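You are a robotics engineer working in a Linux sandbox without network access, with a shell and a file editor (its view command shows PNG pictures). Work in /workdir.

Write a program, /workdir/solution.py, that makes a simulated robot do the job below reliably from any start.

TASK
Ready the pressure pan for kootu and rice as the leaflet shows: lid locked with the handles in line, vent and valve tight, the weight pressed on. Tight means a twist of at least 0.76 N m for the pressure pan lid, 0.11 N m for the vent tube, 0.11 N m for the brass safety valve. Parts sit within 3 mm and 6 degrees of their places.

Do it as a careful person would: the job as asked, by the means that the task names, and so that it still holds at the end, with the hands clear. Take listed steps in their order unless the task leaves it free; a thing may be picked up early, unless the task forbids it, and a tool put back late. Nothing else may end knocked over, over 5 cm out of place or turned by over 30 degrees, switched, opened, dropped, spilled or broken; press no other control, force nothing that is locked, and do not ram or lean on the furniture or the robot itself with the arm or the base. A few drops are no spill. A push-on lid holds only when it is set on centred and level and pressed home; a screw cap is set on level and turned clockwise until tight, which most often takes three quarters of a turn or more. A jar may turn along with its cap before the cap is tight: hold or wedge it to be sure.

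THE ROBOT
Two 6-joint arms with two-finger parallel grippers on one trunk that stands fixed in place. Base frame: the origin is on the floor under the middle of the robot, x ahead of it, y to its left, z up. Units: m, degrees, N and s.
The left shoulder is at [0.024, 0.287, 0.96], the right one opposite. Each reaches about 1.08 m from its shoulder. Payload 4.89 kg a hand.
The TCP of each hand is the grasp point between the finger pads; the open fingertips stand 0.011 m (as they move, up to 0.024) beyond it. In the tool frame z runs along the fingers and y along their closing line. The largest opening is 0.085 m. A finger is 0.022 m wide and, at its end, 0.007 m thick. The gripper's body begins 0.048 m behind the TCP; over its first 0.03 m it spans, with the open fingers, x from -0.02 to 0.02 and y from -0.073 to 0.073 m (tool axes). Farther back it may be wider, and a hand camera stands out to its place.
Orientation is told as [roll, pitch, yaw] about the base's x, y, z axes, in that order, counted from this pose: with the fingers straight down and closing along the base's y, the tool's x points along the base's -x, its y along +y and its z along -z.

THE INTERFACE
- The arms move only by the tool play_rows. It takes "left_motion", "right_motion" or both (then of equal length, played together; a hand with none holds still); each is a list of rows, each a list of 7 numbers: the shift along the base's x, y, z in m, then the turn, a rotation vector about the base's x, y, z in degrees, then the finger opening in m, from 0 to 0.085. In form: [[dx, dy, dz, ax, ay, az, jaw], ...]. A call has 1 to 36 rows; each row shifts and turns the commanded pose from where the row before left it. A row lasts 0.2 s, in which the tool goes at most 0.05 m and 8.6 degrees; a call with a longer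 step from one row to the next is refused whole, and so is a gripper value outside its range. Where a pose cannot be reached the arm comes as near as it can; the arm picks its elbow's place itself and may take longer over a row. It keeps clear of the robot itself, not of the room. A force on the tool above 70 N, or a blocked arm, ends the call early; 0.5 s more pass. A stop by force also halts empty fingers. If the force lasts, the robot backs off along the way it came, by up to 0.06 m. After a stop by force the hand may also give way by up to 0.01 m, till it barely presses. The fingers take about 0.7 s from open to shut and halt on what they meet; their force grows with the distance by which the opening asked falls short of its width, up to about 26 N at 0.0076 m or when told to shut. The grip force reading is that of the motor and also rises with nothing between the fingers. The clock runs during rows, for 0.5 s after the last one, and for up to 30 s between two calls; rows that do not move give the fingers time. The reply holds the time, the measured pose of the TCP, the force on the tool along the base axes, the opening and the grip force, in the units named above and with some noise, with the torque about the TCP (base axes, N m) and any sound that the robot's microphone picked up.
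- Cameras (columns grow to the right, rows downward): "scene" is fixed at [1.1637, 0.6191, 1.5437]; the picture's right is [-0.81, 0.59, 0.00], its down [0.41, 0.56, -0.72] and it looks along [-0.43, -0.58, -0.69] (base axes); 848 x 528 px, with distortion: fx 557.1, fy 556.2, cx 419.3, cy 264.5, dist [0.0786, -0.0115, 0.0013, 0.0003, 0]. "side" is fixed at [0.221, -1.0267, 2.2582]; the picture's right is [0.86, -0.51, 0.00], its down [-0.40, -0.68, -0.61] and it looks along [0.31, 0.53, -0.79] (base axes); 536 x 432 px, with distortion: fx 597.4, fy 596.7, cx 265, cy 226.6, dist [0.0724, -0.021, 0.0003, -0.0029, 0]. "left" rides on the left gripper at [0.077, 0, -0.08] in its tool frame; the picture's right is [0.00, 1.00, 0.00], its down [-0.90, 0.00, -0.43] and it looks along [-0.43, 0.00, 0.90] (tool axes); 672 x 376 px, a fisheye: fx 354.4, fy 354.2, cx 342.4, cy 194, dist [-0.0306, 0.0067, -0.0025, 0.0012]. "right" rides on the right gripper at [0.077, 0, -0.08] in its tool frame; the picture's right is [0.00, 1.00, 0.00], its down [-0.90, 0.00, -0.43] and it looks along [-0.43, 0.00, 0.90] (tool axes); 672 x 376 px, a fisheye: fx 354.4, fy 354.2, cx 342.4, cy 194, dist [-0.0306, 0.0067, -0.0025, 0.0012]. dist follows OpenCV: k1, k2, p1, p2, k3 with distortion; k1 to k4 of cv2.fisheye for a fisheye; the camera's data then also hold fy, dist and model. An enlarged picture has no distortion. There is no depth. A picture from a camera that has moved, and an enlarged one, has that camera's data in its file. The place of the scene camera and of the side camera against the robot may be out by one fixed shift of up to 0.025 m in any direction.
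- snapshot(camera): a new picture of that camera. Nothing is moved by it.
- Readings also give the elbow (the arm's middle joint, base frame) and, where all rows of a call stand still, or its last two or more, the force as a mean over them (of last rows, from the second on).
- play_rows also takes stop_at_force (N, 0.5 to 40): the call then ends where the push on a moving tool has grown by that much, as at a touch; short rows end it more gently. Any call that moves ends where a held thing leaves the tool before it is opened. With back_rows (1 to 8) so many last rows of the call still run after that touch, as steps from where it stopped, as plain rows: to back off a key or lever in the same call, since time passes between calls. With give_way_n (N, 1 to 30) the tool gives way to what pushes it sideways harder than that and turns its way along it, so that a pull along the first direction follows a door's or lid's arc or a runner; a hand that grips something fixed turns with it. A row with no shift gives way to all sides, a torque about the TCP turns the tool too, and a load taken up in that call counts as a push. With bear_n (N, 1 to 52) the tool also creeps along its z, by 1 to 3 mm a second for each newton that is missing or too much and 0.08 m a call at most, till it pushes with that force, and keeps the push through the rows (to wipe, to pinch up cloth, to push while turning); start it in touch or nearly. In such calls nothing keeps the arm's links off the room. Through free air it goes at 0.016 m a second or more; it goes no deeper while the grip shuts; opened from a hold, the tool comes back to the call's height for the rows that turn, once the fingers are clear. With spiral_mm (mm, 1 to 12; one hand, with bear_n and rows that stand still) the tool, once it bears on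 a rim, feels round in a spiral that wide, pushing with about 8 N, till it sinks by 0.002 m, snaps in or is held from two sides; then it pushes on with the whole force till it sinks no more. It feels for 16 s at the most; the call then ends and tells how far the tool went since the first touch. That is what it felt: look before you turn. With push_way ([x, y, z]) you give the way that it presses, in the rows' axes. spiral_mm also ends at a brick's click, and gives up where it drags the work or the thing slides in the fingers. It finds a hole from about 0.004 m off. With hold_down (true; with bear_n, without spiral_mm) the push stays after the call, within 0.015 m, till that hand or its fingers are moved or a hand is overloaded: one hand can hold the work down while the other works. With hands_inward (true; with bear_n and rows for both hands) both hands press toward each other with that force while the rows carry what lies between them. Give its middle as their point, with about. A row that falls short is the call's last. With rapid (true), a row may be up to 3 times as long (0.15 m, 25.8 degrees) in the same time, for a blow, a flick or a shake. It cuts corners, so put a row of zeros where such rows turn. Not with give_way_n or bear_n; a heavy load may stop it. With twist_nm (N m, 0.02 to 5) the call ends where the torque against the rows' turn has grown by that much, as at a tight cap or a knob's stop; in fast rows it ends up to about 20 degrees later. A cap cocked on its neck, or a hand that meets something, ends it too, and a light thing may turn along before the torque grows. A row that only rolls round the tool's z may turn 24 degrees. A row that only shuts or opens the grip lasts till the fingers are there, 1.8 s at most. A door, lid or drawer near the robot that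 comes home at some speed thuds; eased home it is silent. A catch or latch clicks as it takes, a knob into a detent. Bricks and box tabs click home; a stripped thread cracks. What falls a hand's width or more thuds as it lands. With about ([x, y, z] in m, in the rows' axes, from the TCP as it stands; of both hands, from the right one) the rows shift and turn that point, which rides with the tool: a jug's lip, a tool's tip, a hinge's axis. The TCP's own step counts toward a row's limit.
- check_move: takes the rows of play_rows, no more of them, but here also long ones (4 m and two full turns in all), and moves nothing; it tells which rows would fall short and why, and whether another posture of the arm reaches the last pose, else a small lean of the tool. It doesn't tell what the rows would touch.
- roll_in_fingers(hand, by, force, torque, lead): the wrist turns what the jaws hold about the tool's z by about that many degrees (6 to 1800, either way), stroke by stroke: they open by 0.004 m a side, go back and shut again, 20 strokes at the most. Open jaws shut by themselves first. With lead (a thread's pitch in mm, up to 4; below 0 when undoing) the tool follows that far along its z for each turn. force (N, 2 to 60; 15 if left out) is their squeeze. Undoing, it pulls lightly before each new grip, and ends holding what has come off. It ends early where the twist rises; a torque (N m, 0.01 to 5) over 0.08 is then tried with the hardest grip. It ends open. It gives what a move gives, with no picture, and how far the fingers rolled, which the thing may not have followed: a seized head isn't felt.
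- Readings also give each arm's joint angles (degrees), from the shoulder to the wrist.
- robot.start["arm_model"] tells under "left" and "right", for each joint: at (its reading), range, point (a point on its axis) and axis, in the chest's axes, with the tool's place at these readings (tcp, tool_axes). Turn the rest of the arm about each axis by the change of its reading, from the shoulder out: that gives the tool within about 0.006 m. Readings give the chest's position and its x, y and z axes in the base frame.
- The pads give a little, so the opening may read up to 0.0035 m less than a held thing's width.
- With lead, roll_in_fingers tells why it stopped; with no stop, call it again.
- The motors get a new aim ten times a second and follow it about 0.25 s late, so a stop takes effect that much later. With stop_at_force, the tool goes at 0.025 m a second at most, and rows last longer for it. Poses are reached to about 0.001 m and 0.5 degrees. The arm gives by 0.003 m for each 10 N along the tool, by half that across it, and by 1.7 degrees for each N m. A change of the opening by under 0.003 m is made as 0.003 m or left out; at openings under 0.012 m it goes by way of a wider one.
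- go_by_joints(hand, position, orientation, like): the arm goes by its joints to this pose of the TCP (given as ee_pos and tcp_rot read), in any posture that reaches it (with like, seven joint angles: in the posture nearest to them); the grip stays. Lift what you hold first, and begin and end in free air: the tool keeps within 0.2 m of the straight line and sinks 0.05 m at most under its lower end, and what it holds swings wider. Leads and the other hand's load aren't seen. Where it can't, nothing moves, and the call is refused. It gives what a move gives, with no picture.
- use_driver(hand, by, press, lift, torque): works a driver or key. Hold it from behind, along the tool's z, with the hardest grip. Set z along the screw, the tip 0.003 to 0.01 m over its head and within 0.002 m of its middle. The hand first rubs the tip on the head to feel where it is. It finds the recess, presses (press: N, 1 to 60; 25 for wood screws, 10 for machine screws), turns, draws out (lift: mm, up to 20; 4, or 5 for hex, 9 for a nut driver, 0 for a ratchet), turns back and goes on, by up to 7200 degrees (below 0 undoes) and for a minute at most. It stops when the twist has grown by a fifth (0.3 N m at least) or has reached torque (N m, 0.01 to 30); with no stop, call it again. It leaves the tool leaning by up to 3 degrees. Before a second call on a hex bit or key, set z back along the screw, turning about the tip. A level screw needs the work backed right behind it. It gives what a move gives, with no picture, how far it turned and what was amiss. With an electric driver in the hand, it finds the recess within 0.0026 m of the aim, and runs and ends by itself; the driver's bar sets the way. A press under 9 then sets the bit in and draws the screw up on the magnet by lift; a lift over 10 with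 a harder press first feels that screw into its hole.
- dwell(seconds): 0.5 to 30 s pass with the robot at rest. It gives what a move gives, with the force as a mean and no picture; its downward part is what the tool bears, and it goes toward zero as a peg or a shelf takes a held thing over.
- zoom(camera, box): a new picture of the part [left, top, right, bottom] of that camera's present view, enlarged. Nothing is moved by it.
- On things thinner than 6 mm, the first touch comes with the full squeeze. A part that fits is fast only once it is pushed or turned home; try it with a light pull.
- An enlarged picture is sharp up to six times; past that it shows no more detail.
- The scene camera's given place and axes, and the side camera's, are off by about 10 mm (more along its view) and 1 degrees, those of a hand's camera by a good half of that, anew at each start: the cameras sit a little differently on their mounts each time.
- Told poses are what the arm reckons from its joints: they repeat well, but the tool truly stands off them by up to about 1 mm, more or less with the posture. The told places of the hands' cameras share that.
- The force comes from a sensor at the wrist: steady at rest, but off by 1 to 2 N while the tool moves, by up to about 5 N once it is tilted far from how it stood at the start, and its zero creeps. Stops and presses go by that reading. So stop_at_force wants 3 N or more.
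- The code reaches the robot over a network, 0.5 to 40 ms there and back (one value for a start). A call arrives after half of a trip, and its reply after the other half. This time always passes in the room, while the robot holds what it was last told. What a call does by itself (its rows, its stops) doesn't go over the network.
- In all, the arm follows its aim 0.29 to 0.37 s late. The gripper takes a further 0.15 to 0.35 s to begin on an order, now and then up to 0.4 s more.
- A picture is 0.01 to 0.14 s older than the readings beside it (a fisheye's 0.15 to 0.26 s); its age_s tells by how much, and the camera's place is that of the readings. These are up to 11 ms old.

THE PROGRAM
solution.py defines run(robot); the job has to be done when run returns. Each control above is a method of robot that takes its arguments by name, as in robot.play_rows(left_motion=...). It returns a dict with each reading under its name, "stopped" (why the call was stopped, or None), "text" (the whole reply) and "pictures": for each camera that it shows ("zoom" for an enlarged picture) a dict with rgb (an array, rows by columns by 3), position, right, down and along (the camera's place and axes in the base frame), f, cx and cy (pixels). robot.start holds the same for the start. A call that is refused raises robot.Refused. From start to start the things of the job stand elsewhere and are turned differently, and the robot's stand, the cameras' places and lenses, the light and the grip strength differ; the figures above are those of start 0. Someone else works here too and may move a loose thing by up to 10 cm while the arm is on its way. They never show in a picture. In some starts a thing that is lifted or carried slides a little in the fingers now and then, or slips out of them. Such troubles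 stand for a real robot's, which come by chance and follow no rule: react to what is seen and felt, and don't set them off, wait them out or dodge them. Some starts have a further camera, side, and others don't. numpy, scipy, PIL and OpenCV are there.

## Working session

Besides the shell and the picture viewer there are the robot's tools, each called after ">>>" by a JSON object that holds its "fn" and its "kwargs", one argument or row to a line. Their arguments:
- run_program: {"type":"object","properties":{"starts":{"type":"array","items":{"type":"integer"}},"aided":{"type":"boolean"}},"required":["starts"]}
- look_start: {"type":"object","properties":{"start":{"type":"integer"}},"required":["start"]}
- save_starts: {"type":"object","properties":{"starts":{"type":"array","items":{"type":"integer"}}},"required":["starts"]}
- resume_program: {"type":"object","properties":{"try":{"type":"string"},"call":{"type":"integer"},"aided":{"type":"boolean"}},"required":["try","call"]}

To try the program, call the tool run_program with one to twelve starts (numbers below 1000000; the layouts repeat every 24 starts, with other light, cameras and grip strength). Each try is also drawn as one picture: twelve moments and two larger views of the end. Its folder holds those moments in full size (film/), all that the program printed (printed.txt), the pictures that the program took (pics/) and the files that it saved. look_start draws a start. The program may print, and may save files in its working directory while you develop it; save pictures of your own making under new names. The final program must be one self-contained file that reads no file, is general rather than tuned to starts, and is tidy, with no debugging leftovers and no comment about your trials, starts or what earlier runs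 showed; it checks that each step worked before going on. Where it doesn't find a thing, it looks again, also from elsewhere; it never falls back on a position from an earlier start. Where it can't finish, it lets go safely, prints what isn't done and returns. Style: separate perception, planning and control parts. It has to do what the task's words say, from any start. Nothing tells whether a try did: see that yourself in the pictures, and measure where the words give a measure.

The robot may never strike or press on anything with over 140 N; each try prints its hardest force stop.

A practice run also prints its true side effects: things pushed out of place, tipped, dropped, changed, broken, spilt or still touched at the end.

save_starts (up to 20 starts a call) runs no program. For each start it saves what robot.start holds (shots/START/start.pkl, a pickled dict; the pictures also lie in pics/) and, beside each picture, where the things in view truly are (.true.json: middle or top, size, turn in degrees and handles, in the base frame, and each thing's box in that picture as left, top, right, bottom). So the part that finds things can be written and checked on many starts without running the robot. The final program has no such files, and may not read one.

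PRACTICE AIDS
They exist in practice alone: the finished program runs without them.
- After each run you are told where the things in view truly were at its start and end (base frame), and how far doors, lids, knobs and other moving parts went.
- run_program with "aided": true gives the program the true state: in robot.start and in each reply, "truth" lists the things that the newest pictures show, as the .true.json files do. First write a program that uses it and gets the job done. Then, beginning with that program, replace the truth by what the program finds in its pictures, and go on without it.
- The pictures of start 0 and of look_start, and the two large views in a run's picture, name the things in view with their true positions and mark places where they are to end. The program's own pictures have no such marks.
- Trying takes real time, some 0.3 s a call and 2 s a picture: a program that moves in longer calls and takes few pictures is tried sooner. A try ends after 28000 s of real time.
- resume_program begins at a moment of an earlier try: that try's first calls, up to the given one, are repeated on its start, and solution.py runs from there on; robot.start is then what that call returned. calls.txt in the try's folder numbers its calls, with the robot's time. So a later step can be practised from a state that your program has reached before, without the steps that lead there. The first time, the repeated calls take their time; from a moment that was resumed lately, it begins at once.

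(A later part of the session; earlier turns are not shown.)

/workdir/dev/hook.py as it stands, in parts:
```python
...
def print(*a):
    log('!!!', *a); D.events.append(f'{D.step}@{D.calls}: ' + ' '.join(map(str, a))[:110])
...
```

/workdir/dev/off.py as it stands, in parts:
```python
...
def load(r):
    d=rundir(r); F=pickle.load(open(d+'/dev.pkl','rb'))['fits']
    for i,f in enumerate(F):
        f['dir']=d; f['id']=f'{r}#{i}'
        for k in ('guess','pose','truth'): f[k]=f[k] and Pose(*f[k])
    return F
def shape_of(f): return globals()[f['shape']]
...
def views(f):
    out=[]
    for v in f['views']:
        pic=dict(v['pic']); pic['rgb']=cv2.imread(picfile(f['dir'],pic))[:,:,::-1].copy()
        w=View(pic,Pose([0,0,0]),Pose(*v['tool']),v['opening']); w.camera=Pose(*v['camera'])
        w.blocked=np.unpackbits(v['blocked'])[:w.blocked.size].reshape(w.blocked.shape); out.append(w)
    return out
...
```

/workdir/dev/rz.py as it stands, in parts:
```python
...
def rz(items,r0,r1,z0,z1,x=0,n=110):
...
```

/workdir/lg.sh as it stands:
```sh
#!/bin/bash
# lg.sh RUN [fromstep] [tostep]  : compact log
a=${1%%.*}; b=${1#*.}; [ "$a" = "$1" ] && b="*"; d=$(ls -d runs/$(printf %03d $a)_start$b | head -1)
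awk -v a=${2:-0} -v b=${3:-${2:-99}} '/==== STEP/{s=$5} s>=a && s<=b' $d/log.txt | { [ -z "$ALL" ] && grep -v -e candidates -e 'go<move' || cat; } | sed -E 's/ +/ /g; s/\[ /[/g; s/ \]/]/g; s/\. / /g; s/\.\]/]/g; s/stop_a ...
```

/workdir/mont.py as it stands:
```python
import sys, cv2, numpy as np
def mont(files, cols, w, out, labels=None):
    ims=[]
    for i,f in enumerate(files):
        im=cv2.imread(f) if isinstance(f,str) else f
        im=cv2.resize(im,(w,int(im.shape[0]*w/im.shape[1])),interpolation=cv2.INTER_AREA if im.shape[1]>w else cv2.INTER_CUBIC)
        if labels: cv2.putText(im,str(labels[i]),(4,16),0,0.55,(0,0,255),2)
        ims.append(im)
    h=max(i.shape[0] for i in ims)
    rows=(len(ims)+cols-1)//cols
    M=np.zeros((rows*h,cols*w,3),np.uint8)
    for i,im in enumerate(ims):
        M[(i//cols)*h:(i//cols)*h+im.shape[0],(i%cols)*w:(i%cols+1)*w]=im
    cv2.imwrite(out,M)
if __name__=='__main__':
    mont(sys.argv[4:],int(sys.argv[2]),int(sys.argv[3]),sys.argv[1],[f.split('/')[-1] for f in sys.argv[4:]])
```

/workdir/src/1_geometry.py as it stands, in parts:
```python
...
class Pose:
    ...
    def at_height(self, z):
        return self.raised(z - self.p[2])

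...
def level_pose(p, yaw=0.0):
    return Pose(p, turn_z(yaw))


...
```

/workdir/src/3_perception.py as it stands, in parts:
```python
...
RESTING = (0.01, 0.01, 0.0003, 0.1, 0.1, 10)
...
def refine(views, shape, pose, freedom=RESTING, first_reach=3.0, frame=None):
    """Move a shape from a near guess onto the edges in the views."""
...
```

```bash
cd /workdir && for s in 23 0 3; do echo == $s; TQ=1 ./lg.sh 16.$s 9 9 | grep -e swivel -e 'L lock_lid' | sed -E 's/^[^L]*L [a-z_<]* \[[^]]*\] \[[^ ]* [^ ]* ([^]]*)\]/\1/; s/=>.*//' | paste - - ; done; ./lg.sh 16.23 13 13 | head -6 | cut -c1-180; for s in 12 3; do ./lg.sh 16.$s 3 3 | tail -9 | grep -v 'locate PAN' | cut -c1-180; done; ./lg.sh 16.0 4 4 | tail -n +5 | grep -v 'locate PAN' | cut -c1-170
```

```text
== 23
20.8 w62.1 F [0 -0.8 0.5] T [0.12, -0.02, -0.01] 	0.5 w50.1 F [-0.8 -6.2 -0] T [0.18, -0.08, 0.2] 
0.2 w50.1 F [0.1 -6.5 -0.1] T [0.19, 0.08, 0.15] 	-0.6 w50.1 F [0.1 -5.3 0.1] T [-0.02, -0.05, 0.18] 
-1 w50.1 F [-0.1 -6.1 0.1] T [0.19, -0.04, 0.17] 	-1.8 w50.1 F [0.8 -5.5 0.2] T [-0.01, 0.05, 0.18] 
-2.1 w50.1 F [0.8 -6.3 0.3] T [0.2, -0.03, 0.16] 	-2.5 w50.1 F [2.6 -10.1 0.5] T [0.24, -0.11, 0.41] 
-2.7 w50.1 F [2.6 -10.3 0.5] T [0.03, -0.07, 0.57] 	
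== 0
20.2 w61.9 F [-0.3 0 0.3] T [0.01, -0.06, 0.02] 	2.5 w50.0 F [2.7 -6.5 0.6] T [-0.03, -0.1, -0.01] 
2 w50.0 F [2.6 -6.9 0.3] T [0.1, -0.1, -0.02] 	1.6 w50.0 F [2.3 -6.9 0.2] T [0.12, -0.1, 0.09] 
1.2 w50.0 F [-0.3 -5.5 0.8] T [0.11, -0.05, 0.2] 	0.3 w50.0 F [0.2 -6.5 0.5] T [0.02, -0.13, -0.04] 
-0.2 w50.0 F [-0.3 -5.8 0.6] T [-0.02, -0.12, 0.17] 	-0.6 w50.0 F [-0.3 -6.5 0.4] T [0.08, -0.01, 0.24] 
-1.1 w50.0 F [1 -10.8 -0.2] T [0.02, -0.11, 0.36] 	-1.1 w50.0 F [0.8 -10.8 -0.1] T [0.03, -0.05, 0.4] 
== 3
18.3 w61.9 F [-0.3 0.1 0.8] T [-0.03, -0.04, 0.03] 	0.2 w50.0 F [-0.8 -4.2 0.4] T [-0.19, 0.01, 0.28] 
-0.6 w50.0 F [-0.9 -4.6 0.5] T [-0.23, -0.05, 0.26] 	-1.1 w50.0 F [-0.1 -5.5 0.4] T [0.15, -0.06, 0.1] 
-1.9 w50.0 F [-0.9 -5 0.4] T [-0.09, -0.2, 0.24] 	-2.3 w50.0 F [-0.5 -5.9 0.3] T [-0.14, -0.18, 0.0] 
-2.9 w50.0 F [-0.6 -6 0.4] T [-0.05, 0.15, 0.21] 	-3.6 w50.0 F [-1 -4.9 0.8] T [0.3, 0.03, 0.14] 
-4 w50.0 F [-0.6 -5.9 0.8] T [0.12, -0.24, 0.08] 	-4.7 w50.0 F [-0.8 -4.3 0.3] T [-0.07, -0.25, 0.08] 
-4.9 w50.0 F [-0.7 -6.5 0.5] T [0.05, -0.16, 0.55] 	-5.1 w50.0 F [-0.4 -7.4 0.6] T [0.02, 0.04, 0.54] 
-5.4 w50.0 F [1.4 -10.7 0.3] T [-0.03, -0.32, 0.62] 	
[217 558s] ==== STEP 13 the safety valve tight
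[219 563s] #101 locate VALVE 064_zoom [740 286.9 744.2] y-60.0 t0.0 e0.82 c0.93 dg [6.6 -1.7 0.2] err [0 -0.1 0.2] 0.0 0.4s
[221 568s] #102 refine VALVE 065_zoom [740 286.9 744.1] y45.0 t0.0 e0.59 c0.93 dg [-0 -0 -0.1] err [-0 -0.1 0.1] 0.0 0.2s
[222 570s] L lower_to<take {sf: 4.0} [740.2 286.8 770] [0 0.1 44.7] w39.9 F [-0.2 -0.9 0.5] 
[223 572s] L shut<take [740.2 286.8 770] [0 0.1 44.7] w24.3 F [-0.1 -0.8 0.5] => VALVE[740 287 744] y-89 t0
[224 574s] L go<rise [740 286.9 795.3] [0 0.1 44.7] w24.0 F [-0.3 -0.3 -0.8] => VALVE[740 287 766] y-90 t0
[68 170s] #37 locate RICE 023_zoom [792 83.5 751.6] y-1.4 t0.5 e0.78 c0.93 dg [-0.6 -2.5 -0.4] err [-1 0.5 -0.4] 0.0 0.1s
[70 180s] R lower_to<nudge_rice {sf: 4.0} [798.6 122.4 809.7] [-0.3 -14.2 81.4] w0.0 F [0.4 -0.4 0] 
[71 183s] R nudge_rice<put_in_pan {sf: 9} [800.4 131.4 809.9] [-0.3 -14.1 81.4] w0.0 F [0.3 -1.7 -1] => RICE[794 85 752] y-91 t0
[72 185s] R go<nudge_rice [798.4 122.7 810.8] [0.1 -13.8 81.3] w0.0 F [0.1 -0.2 -0.6] 
[73 187s] R go<nudge_rice [798.2 122.5 900.4] [0 -14.3 81.3] w0.0 F [0.1 -0.1 -1.1] 
[75 192s] #40 locate RICE 024_zoom [792.6 85.6 751.5] y-1.4 t0.5 e0.77 c0.91 dg [0 -0.5 -0.5] err [-1.4 0.6 -0.5] 0.0 0.1s
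[78 202s] #44 locate RICE 028_zoom [800.2 20.8 752.1] y-1.3 t0.5 e0.75 c0.90 dg [-0.6 -4.5 0.1] err [0.2 0.8 0.1] 0.0 0.1s
[80 212s] R lower_to<nudge_rice {sf: 4.0} [802.5 60.2 812.2] [0.3 -14 86.8] w0.0 F [-0.3 0.9 0.3] 
[81 215s] R nudge_rice<put_in_pan {sf: 9} [802 70 812.6] [0.3 -14 86.8] w0.0 F [-0.7 0 -0.1] => RICE[800 23 752] y-92 t0
[82 217s] R go<nudge_rice [803.3 61.2 810.5] [-0.2 -13.8 87.4] w0.0 F [0.3 0.8 -0] 
[83 219s] R go<nudge_rice [802.7 60.4 900] [0.2 -14.1 86.8] w0.0 F [0.2 0.7 -0.3] 
[85 224s] #47 locate RICE 029_zoom [800.5 23.6 751.5] y-1.3 t0.2 e0.76 c0.78 dg [0 -1.9 -0.5] err [0.5 0.6 -0.5] 0.0 0.2s
[82 202s] R shut<take [940.5 -363.4 800.9] [-0.1 -0.3 0.2] w4.0 F [-0.2 -0 0.5] => CABBAGE[941 -300 744] y-92 t0
[83 204s] R go<rise [940.6 -363.6 825.4] [-0.2 -0.2 0.2] w4.0 F [0.5 0.2 -3.6] => CABBAGE[941 -300 766] y-92 t2
[85 208s] #46 held_pose CABBAGE 030_right [777.4 -26.4 867.3] y0.8 t2.3 e0.86 c0.74 dg [0.2 -2 -2.4] err [-0.6 -0.4 0.3] 0.0 0.2s
[86 210s] R go<set_down [778.5 -87.1 925.9] [-0.3 -0.1 1] w4.0 F [0.6 -0.3 -3.5] => CABBAGE[778 -24 867] y-91 t2
[87 213s] R lower_to<set_down {sf: 6.5} [778.9 -87.8 860.3] [0.1 0 1] w4.0 F [0.6 0.4 -2.6] => CABBAGE[778 -24 801] y-91 t2
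[88 217s] R lower_to<set_down {sf: 5.5} [778.2 -87.7 848] [0.4 -0.1 1] w4.0 F [0.1 -0.4 -1.5] {stopped: touch} => CABBAGE[778 -24 791] y-91 t0
[89 218s] R open<leave [778.2 -87.6 848.2] [0.1 -0.4 1] w12.8 F [0.5 0.6 -0.3] => PAN[778.6 -24.8 740] y-179 t0 TRIVET[778 -25 745] y-179 t0 RICE[778 -26 752] y-92 t0 CAB
[90 221s] R go<lower_into_pan [777.9 -87.6 899.7] [0 0.2 1] w12.8 F [0.5 -0.1 -0.7] 
[92 223s] #50 locate CABBAGE 031_zoom [777.8 -25.1 791.1] y0.8 t0.2 e0.82 c0.81 dg [0.4 0.7 0.1] err [-0.2 -0.1 0.1] 0.0 0.1s
```

```bash
cd /workdir && for s in 23 12 0 3; do echo == $s; ./lg.sh 16.$s 2 3 | grep -e 'locate TRIVET' | tail -1 | cut -c1-150;  ./lg.sh 16.$s 3 3 | grep -A8 held_pose | grep -v -e 'go<lower' -e held_pose | sed -n '1,4p;6p' | sed -E 's/ (w|y)[-0-9.]+//g; s/^[^]]*\]//' | cut -c1-170; done
```

```text
== 23
[48 124s] #27 locate TRIVET 017_zoom [815.1 54.1 745.7] y-1.1 t0.5 e0.77 c0.93 dg [0.1 -0.4 0.7] err [0.1 -0.9 0.7] -0.1 0.9s
 #31 locate PAN 020_right [815 53.9 740.3] t0.1 e0.91 c0.47 dg [0.1 -0.5 0.3] err [-0.6 -2.1 0.3] -1.1 0.2s
 R lower_to<lower_into_pan {sf: 5} [815.4 -1.3 843.3] [-10.9 0.9 -1.3] F [1.1 1 -3.6] => RICE[815 55 775] t13
 R lower_to<lower_into_pan {sf: 3} [814.6 -0.5 833] [-10.9 0.9 -1.3] F [0.4 0.8 -3.3] => RICE[815 56 765] t13
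 R open<leave [815 -0.6 833.6] [-11.1 0.8 -1.3] F [0.7 1 -1.3] => TRIVET[816 55 745] t0 RICE[816 54 752] t0
 #33 locate PAN 021_zoom [815.2 54.5 741.3] t0.1 e0.84 c0.79 dg [-0.1 0 0.2] err [-0.4 -1.5 1.3] -1.0 0.2s
== 12
[52 129s] #30 locate TRIVET 019_zoom [792.6 86.1 744.5] y-1.6 t0.5 e0.76 c0.93 dg [-0.5 0 -0.5] err [-0.4 0.1 -0.5] 0.4 1.1s
 #34 locate PAN 022_right [792.9 85.4 739.9] t0.0 e0.83 c0.47 dg [-0.2 -0.7 -0.1] err [-1.7 -0.5 -0.1] -0.6 0.2s
 R lower_to<lower_into_pan {sf: 5} [792.1 30.4 843.8] [-10.8 0.5 -1.7] F [0.1 0.3 -3.6] => RICE[794 86 776] t12
 R lower_to<lower_into_pan {sf: 3} [792 30.5 835.3] [-10.8 0.5 -1.7] F [-0.2 0.2 -4.1] => RICE[793 86 767] t12
 R open<leave [792 30.5 835.4] [-10.7 0.5 -1.7] F [0.4 -0.2 -1.3] => RICE[793 83 752] t0
 #36 locate PAN 023_zoom [793 86 740.6] t0.1 e0.81 c0.86 dg [-0 -0 0.1] err [-1.6 0.1 0.6] -0.4 0.3s
== 0
[60 152s] #36 locate TRIVET 023_zoom [777.8 -22.8 745.6] y0.8 t0.7 e0.83 c0.93 dg [-0.2 -0 0.6] err [-0.2 0.2 0.6] -0.2 1.0s
 #40 locate PAN 026_right [777.7 -24.3 740.2] t0.0 e0.94 c0.47 dg [-0.2 -1.5 0.2] err [-0.8 -1.6 0.2] -1.1 0.2s
 R lower_to<lower_into_pan {sf: 5} [778 -79.5 843.2] [-10.8 0.8 0.5] F [0.2 0.5 -3.8] => RICE[778 -24 774] t13
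 R lower_to<lower_into_pan {sf: 3} [777.8 -79 834.3] [-10.8 0.8 0.5] F [0.5 0.5 -3.6] => RICE[778 -23 766] t13
 R open<leave [778 -78.8 834.2] [-10.8 0.8 0.5] F [0.5 0 -1.6] => RICE[778 -24 752] t0
 #42 locate PAN 027_zoom [777.6 -22.7 742.1] t0.1 e0.86 c0.86 dg [0.1 0 -0.5] err [-1 -0.1 2.1] -1.0 0.2s
== 3
[62 161s] #37 locate TRIVET 024_zoom [800.9 25.5 745.6] y-1.4 t0.6 e0.86 c0.93 dg [0.4 0.4 0.6] err [-0.1 0.5 0.6] -0.4 1.1s
 #41 locate PAN 027_right [800.4 24.4 740.3] t0.0 e0.89 c0.47 dg [-0.1 -0.7 0.3] err [-0.2 -0.4 0.3] -0.3 0.1s
 R lower_to<lower_into_pan {sf: 5} [800 -29.7 844.1] [-10.9 0.2 -1.1] F [1.1 -0.3 -3.3] => RICE[801 26 775] t13
 R lower_to<lower_into_pan {sf: 3} [799.3 -30 835.3] [-10.9 0.2 -1.1] F [1.1 -0.4 -3.4] => RICE[800 26 766] t13
 R open<leave [799.3 -30 835.4] [-10.9 0.2 -1.1] F [1 -0.6 -1.1] => TRIVET[800 23 745] t0 RICE[800 20 752] t0
 #43 locate PAN 028_zoom [800.9 25.3 741.6] t0.1 e0.88 c0.86 dg [-0 0.1 0.2] err [0.3 0.4 1.6] -0.3 0.2s
```

```bash
cd /workdir && cat > /tmp/a.py <<'E'
import sys; sys.path.insert(0,'dev')
from rz import *
R={r:load(r) for r in ('16.23','16.12','16.0','16.3')}
dz={}
for r,F in R.items():
    print(r,[(f['shape'][:4],round((f['pose'].p[2]-shape_of(f).rest_z)*1e3,1)) for f in F if f['who']=='pick'], [round(f['pose'].p[2]*1e3,1) for f in F if f['kind']=='refine' and 'STUD' in f['shape']][::3])
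    dz[r]=np.mean([f['pose'].p[2]-shape_of(f).rest_z for f in F if f['who']=='pick' and f['shape'] in('RED_WASHER','VENT','BLACK_WASHER')])
def items(name):
    out=[]
    for r,F in R.items():
        for f in F:
            if f['shape']==name and f['who']=='pick':
                s=shape_of(f); vs=views(f); p=refine(vs[:1],s,level_pose(f['pose'].at_height(s.rest_z+dz[r]).p,f['pose'].yaw),RESTING,3).pose
                out+=[(v,p) for v in vs]
    print(name); return out
it=items('VALVE'); rz(it,.002,.004,.013,.018); rz(it,.010,.014,0,.016)
it=items('WEIGHT'); rz(it,.009,.013,.040,.048); rz(it,.008,.013,.021,.034); rz(it,.009,.013,-.002,.004)
it=items('VENT'); rz(it,.001,.006,.036,.044)
it=items('LID'); rz(it,.094,.104,0.002,.02); rz(it,.002,.014,.034,.052); rz(it,.002,.015,.032,.052,x=-.05)
E
python3 /tmp/a.py 2>&1 | sed 's/np.float64//g'; python3 dev/off.py 4 470 16.0:122 16.3:87 16.0:94
```

```text
16.23 [('TRIV', (0.0)), ('RICE', (0.1)), ('CABB', (0.1)), ('COVE', (-0.4)), ('LID', (-0.1)), ('RED_', (-0.4)), ('VENT', (-0.8)), ('BLAC', (-0.5)), ('VALV', (0.1)), ('WEIG', (-0.0))] [(882.7), (881.3)]
16.12 [('TRIV', (-0.8)), ('RICE', (-0.3)), ('CABB', (-0.4)), ('COVE', (-1.1)), ('LID', (-0.7)), ('RED_', (0.6)), ('VENT', (0.9)), ('BLAC', (0.6)), ('VALV', (0.9)), ('WEIG', (0.5))] [(883.3), (882.0)]
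16.0 [('TRIV', (0.6)), ('RICE', (0.3)), ('CABB', (0.6)), ('COVE', (0.3)), ('LID', (-0.7)), ('RED_', (1.0)), ('VENT', (0.5)), ('BLAC', (0.5)), ('VALV', (1.4)), ('VALV', (1.3)), ('VALV', (1.0)), ('WEIG', (1.0))] [(883.8), (882.5)]
16.3 [('TRIV', (0.5)), ('RICE', (0.3)), ('CABB', (0.2)), ('COVE', (-0.1)), ('LID', (-1.0)), ('RED_', (0.7)), ('VENT', (0.8)), ('BLAC', (1.3)), ('VALV', (1.4)), ('WEIG', (1.4))] [(883.7), (882.9)]
VALVE
 near (2.95,15.86 0.61) (2.82,13.36 0.39)
 far  (2.91,15.86 0.61)
 near (12.33,10.47 0.44) (12.18,4.07 0.39) (12.47,14.40 0.36) (12.33,13.67 0.35) (10.87,7.85 0.26) (10.15,6.40 0.25)
 far  (12.33,13.24 0.47)
WEIGHT
 near (10.96,45.45 0.45) (10.96,44.58 0.44) (10.96,43.64 0.43) (10.96,48.00 0.40) (10.96,47.20 0.39) (10.89,42.33 0.37)
 far  (10.82,44.36 0.76) (9.29,46.62 0.30)
 near (10.84,27.15 0.71) (10.72,26.67 0.71) (11.19,21.59 0.70) (10.72,25.96 0.69) (11.31,26.20 0.66) (10.72,24.90 0.64)
 far  (11.31,34.00 0.31) (11.43,32.58 0.30) (11.78,27.74 0.24) (11.78,27.26 0.24) (11.90,26.20 0.23) (12.02,23.13 0.22)
 near (11.29,-0.25 0.48) (11.35,0.51 0.46) (10.64,-1.95 0.39) (11.40,4.00 0.26) (11.40,3.45 0.26) (11.40,3.78 0.26)
 far  
VENT
 near (3.04,42.18 0.69) (1.29,42.04 0.68) (1.15,39.49 0.37) (2.82,38.84 0.36) (1.44,43.71 0.31) (4.71,37.96 0.30)
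 far  (1.36,41.96 0.77) (3.04,41.96 0.75) (4.49,39.64 0.56) (1.22,44.00 0.46) (3.18,39.71 0.45) (4.71,37.45 0.44)
LID
 near (98.75,20.00 0.60) (98.75,18.53 0.60) (98.75,17.71 0.60) (98.75,17.05 0.60) (98.75,12.96 0.60) (98.75,15.75 0.60)
 far  (99.40,12.31 0.67) (101.53,3.47 0.36)
 near (4.29,39.40 0.56) (11.00,35.31 0.49) (2.82,50.36 0.39) (2.65,49.71 0.38) (2.82,44.47 0.30) (2.65,43.82 0.30)
 far  (4.29,40.38 0.46) (4.45,43.16 0.38) (12.47,35.31 0.24) (3.15,50.04 0.23) (11.33,38.58 0.23) (2.65,37.93 0.21)
 near (13.45,34.91 0.58) (5.09,37.82 0.49) (3.64,47.27 0.38)
 far  (13.27,37.27 0.57) (4.91,37.09 0.36) (5.45,45.27 0.34) (3.82,34.36 0.27) (4.18,49.09 0.24) (2.00,33.64 0.24)
```

View /workdir/tmp/a.png

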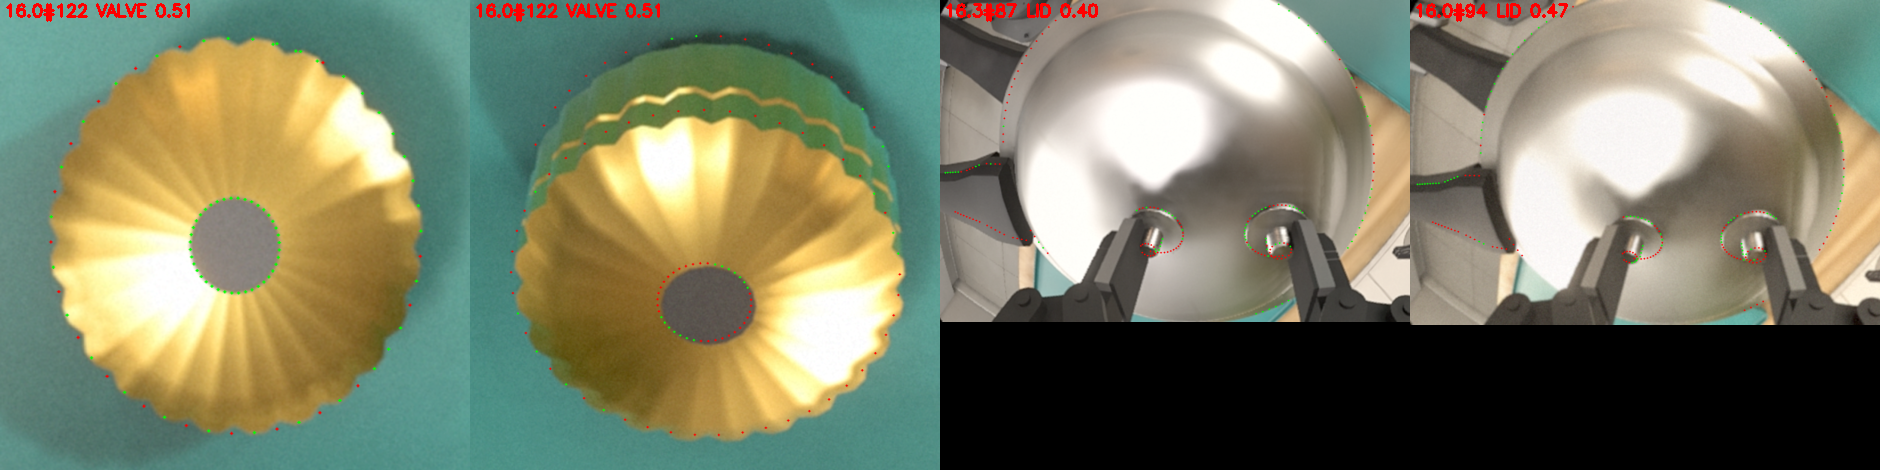

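```bash
cd /workdir && ls && wc -l src/*.py && cat src/1_geometry.py src/2_shapes.py
```

```text
build.py
dev
last.sh
lg.sh
mont.py
pics
runs
shots
solution.py
src
start0
tmp
  127 src/1_geometry.py
  189 src/2_shapes.py
  342 src/3_perception.py
  198 src/4_planning.py
  129 src/5_control.py
  519 src/6_task.py
 1504 total
"""Ready the pressure pan as its leaflet shows.

The trivet, the rice pan, the cabbage pan and the cover go in; the lid is set on and turned home;
then come the red washer, the vent tube, the black washer, the safety valve and the weight.

Parts of this file: geometry, the shapes of the things, perception, planning, control, the job.
Units: m, degrees, N, s.
"""
from functools import cached_property

import cv2
import numpy as np
from scipy.optimize import least_squares
from scipy.spatial.transform import Rotation


class Trouble(Exception):
    """A step did not come out as it should."""


# ======================================================================================
# Geometry
# ======================================================================================

UP = np.array([0.0, 0.0, 1.0])
FINGERS_DOWN = np.diag([-1.0, 1.0, -1.0])


def vec(*values):
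    return np.array(values, float)


def norm(v):
    return np.linalg.norm(v, axis=-1)


def unit(v):
    return v / (np.linalg.norm(v, axis=-1, keepdims=True) + 1e-12)


def turn(rotation_vector):
    return Rotation.from_rotvec(rotation_vector, degrees=True).as_matrix()


def turn_vector(matrix):
    return Rotation.from_matrix(matrix).as_rotvec(degrees=True)


def turn_z(angle):
    return turn([0, 0, angle])


def wrap(angle, period=360.0):
    return (angle + period / 2) % period - period / 2


def swing(direction):
    """The rotation vector of the least turn that takes UP to a direction."""
    axis = np.cross(UP, direction)
    return unit(axis) * np.degrees(np.arctan2(norm(axis), direction[2]))


class Pose:
    """A place p and axes R (as columns)."""

    def __init__(self, p, R=None):
        self.p = np.array(p, float)
        self.R = np.eye(3) if R is None else R

    def __matmul__(self, other):
        if isinstance(other, Pose):
            return Pose(self.p + self.R @ other.p, self.R @ other.R)
        return self.p + np.asarray(other, float) @ self.R.T

    def inverse(self):
        return Pose(-self.R.T @ self.p, self.R.T)

    def shifted(self, shift):
        return Pose(self.p + shift, self.R)

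    def raised(self, height):
        return self.shifted(UP * height)

    def at_height(self, z):
        return self.raised(z - self.p[2])

    def turned(self, matrix, about):
        return Pose(about + matrix @ (self.p - about), matrix @ self.R)

    @property
    def yaw(self):
        level = turn(-swing(self.R[:, 2])) @ self.R
        return np.degrees(np.arctan2(level[1, 0], level[0, 0]))

    @property
    def tilt(self):
        return norm(swing(self.R[:, 2]))


def level_pose(p, yaw=0.0):
    return Pose(p, turn_z(yaw))


def hand_pose(p, yaw=0.0, slant=0.0):
    """A tool pose with the fingers down, then slanted forward and turned about the vertical."""
    return Pose(p, turn_z(yaw) @ turn([0, -slant, 0]) @ FINGERS_DOWN)


def apart(a, b):
    """The level distance between two poses."""
    return norm((a.p - b.p)[:2])


def fingertip(opening):
    """How far the fingertips stand beyond the TCP; they swing on links of 57.5 mm."""
    return np.sqrt(0.0575 ** 2 - (opening / 2 - 0.0057) ** 2) - 0.0334


def grid(*axes):
    return np.stack(np.meshgrid(*axes, indexing="ij"), -1).reshape(-1, len(axes))


def span(half, step):
    count = int(round(half / step))
    return np.arange(-count, count + 1) * step


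# ======================================================================================
# The shapes of the things: each in its own frame, z up from its foot, x along its handle
# ======================================================================================

TABLE_Z = 0.740
TRAY_Z = 0.744


class Ring:
    """A level circular edge.

    side: keep only the half near (1) or far from (-1) the eye; gap: the angle left out at a handle.
    """

    def __init__(self, radius, z, x=0.0, y=0.0, side=0, count=None, gap=0.0):
        self.radius, self.middle, self.side = radius, vec(x, y, z), side
        self.round = x == 0 and y == 0 and side == 0
        count = count or int(np.clip(radius * 4000, 16, 120))
        angles = np.radians(gap / 2 + (np.arange(count) + 0.5) * (360 - gap) / count)
        self.outward = np.c_[np.cos(angles), np.sin(angles), np.zeros(count)]

    def samples(self, eye):
        outward = self.outward[self.side * (self.outward @ (eye - self.middle) - self.radius) >= 0]
        return self.middle + self.radius * outward, np.cross(UP, outward)


class Flanks:
    """The two outlines of an upright cylinder."""

    round = False

    def __init__(self, radius, low, high, x=0.0):
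        self.radius, self.x = radius, x
        self.heights = np.linspace(low, high, max(4, int((high - low) / 0.0025)))

    def samples(self, eye):
        bearing = np.arctan2(eye[1], eye[0] - self.x)
        spread = np.arccos(min(1.0, self.radius / np.hypot(eye[0] - self.x, eye[1])))
        points = np.array([[self.x + self.radius * np.cos(a), self.radius * np.sin(a), z]
                           for a in (bearing - spread, bearing + spread) for z in self.heights])
        return points, np.tile(UP, (len(points), 1))


class Line:
    """Straight edges through a row of corners."""

    round = False

    def __init__(self, corners, spacing=0.004):
        corners = np.array(corners, float)
        points, tangents = [], []
        for a, b in zip(corners[:-1], corners[1:]):
            count = max(2, int(norm(b - a) / spacing))
            points += [a + (b - a) * (k + 1) / (count + 1) for k in range(count)]
            tangents += [unit(b - a)] * count
        self.fixed = np.array(points), np.array(tangents)

    def samples(self, eye):
        return self.fixed


def polar(radius, angle, z):
    return turn_z(angle) @ vec(radius, 0, z)


def circlet(radius, z, count=8):
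    return np.array([polar(radius, 360 * k / count, z) for k in range(count)])


def mirrored(corners):
    return [Line(corners), Line(np.array(corners) * [1, -1, 1])]


class Shape:
    """What a thing looks like.

    edges: its sharp edges; colours: (colour, points) that hold however it is turned about z;
    marks: the same for points that turn with it; period: the turn after which it looks alike;
    columns: upright cylinders (x, radius, top) that hold it.
    """

    def __init__(self, name, radius, height, edges, colours=(), marks=(), period=0,
                 rest_z=TRAY_Z, pivot_z=None, columns=None):
        self.name, self.radius, self.height, self.edges = name, radius, height, edges
        self.colours = [(colour, np.array(points, float)) for colour, points in colours]
        self.marks = [(colour, np.array(points, float)) for colour, points in marks]
        self.period, self.rest_z = period, rest_z
        self.columns = columns or [(0, radius, height)]
        self.pivot = vec(0, 0, height / 2 if pivot_z is None else pivot_z)

    def samples(self, eye, round_only=False):
        found = [edge.samples(eye) for edge in self.edges if edge.round or not round_only]
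        return np.concatenate([f[0] for f in found]), np.concatenate([f[1] for f in found])


def pan_shape():
    z, edges = 0.112, [Ring(0.0838, 0.112)]
    for lug in range(0, 360, 60):
        edges += [Line([polar(0.0965, lug + a, z) for a in np.linspace(-15.4, 8.6, 7)]),
                  Line([polar(0.0895, lug + a, z) for a in np.linspace(12, 41, 7)]),
                  Line([polar(0.0965, lug + 8.6, z), polar(0.0895, lug + 11.4, z)], 0.0012),
                  Line([polar(0.0965, lug - 15.4, z), polar(0.0895, lug - 18.4, z)], 0.0012)]
    handle = [(x, y, 0.106) for x in np.linspace(0.115, 0.215, 6) for y in (-0.009, 0.009)]
    return Shape("pressure pan", 0.097, z, edges, [("plain", circlet(0.087, z, 12))],
                 [("black", handle)], period=360, rest_z=TABLE_Z, pivot_z=z,
                 columns=[(0, 0.097, z)] + [(x, 0.02, 0.108) for x in np.linspace(0.11, 0.215, 6)])


def trivet_shape():
    z, edges = 0.007, [Ring(0.0788, 0.0068), Ring(0.0635, 0.0068, count=40)]
    for radius, count in ((0.016, 6), (0.033, 12), (0.050, 18)):
        edges += [Ring(0.0036, z, x, y, count=8) for x, y, _ in circlet(radius, z, count)]
    grips = [(x, y, 0.095) for x in (-0.072, 0.072) for y in (-0.006, 0, 0.006)]
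    return Shape("trivet", 0.079, 0.100, edges, [("plain", circlet(0.073, z, 12))],
                 [("black", grips)], period=180, pivot_z=z)


def inner_pan_shape(name, colour):
    food = np.vstack([circlet(0.003, 0.031, 3), circlet(0.022, 0.031, 5), circlet(0.045, 0.031)])
    return Shape(name, 0.066, 0.044, [Ring(0.0662, 0.0436), Ring(0.0643, 0.0442)],
                 [(colour, food), ("not black", circlet(0.004, 0.025, 5))], pivot_z=0.044)


def stud_edges(boss, stud, top, x=0.0, z=0.0):
    return [Ring(boss, z, x), Flanks(stud, z + 0.003, z + top - 0.002, x),
            Ring(stud - 0.0009, z + top, x)]


VENT_SEAT = vec(0, 0, 0.0378)
VALVE_SEAT = vec(-0.050, 0, 0.036)


def lid_shape():
    edges = [Ring(0.1001, 0.012, gap=32)]
    edges += stud_edges(0.0118, 0.004, 0.0118, VENT_SEAT[0], VENT_SEAT[2])
    edges += stud_edges(0.0134, 0.005, 0.0116, VALVE_SEAT[0], VALVE_SEAT[2])
    edges += mirrored([(0.082, 0.024, 0.028), (0.101, 0.024, 0.028), (0.124, 0.018, 0.027),
                       (0.162, 0.0145, 0.025)])
    handle = [(x, y, 0.028) for x in np.linspace(0.09, 0.21, 6) for y in (-0.009, 0.009)]
    return Shape("lid", 0.101, 0.050, edges, [("plain", circlet(0.088, 0.015, 12))],
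                 [("black", handle)], period=360,
                 columns=[(0, 0.101, 0.020), (0, 0.078, 0.038), (0, 0.006, 0.05), (-0.05, 0.006, 0.05)]
                 + [(x, 0.022, 0.032) for x in np.linspace(0.1, 0.215, 6)])


def washer_edges(outer, inner):
    return [Ring(outer, 0.0005, side=1), Ring(outer, 0.0015, side=-1),
            Ring(inner, 0.0015, side=1, count=24), Ring(inner, 0.0005, side=-1, count=24)]


def washer_shape(name, colour, outer, inner):
    return Shape(name, outer, 0.002, washer_edges(outer, inner),
                 [(colour, circlet((outer + inner) / 2, 0.002)),
                  ("not " + colour, np.vstack([circlet(outer + 0.004, 0.002), circlet(0, 0.002)]))],
                 rest_z=0.753)


def vent_shape():
    edges = [Ring(0.003, 0.042, count=24), Ring(0.0013, 0.042), Flanks(0.0046, 0.015, 0.038),
             Line([polar(0.0099, a, 0.013) for a in range(0, 361, 60)], 0.0012)]
    top = np.vstack([circlet(0.0068, 0.013), circlet(0.002, 0.042, 3)])
    return Shape("vent tube", 0.0098, 0.042, edges,
                 [("steel", top), ("not steel", circlet(0.017, 0.013))], period=60)


PAN = pan_shape()
TRIVET = trivet_shape()
RICE = inner_pan_shape("rice pan", "steel")
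CABBAGE = inner_pan_shape("cabbage pan", "green")
COVER = Shape("cover", 0.067, 0.023,
              [Ring(0.0671, 0.006), Ring(0.0088, 0.021, side=-1), Ring(0.0088, 0.0135, side=1)],
              [("black", circlet(0.004, 0.023, 5)), ("plain", circlet(0.058, 0.007, 12))], pivot_z=0.007)
LID = lid_shape()
RED_WASHER = washer_shape("red washer", "red", 0.01096, 0.0043)
BLACK_WASHER = washer_shape("black washer", "black", 0.01296, 0.0053)
VENT = vent_shape()
VALVE = Shape("safety valve", 0.0125, 0.016,
              [Ring(0.00292, 0.0158, count=40), Ring(0.0123, 0.0132), Ring(0.0122, 0.0035, side=1)],
              [("brass", circlet(0.0075, 0.015)), ("not brass", circlet(0.019, 0.012))])
WEIGHT = Shape("weight", 0.0115, 0.046,
               [Ring(0.0108, 0.0444), Ring(0.0111, 0.0269, side=1), Ring(0.0112, 0.0251, side=1),
                Flanks(0.011, 0.032, 0.044), Flanks(0.0113, 0.002, 0.024)],
               [("black", np.vstack([circlet(0.007, 0.046), circlet(0, 0.046)])),
                ("not black", circlet(0.019, 0.040))])
VENT_STUD = Shape("vent stud", 0.012, 0.012, stud_edges(0.0118, 0.004, 0.0118))
VALVE_STUD = Shape("valve stud", 0.0135, 0.012, stud_edges(0.0134, 0.005, 0.0116))
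SEATS = {VENT_STUD: VENT_SEAT, VALVE_STUD: VALVE_SEAT}
```

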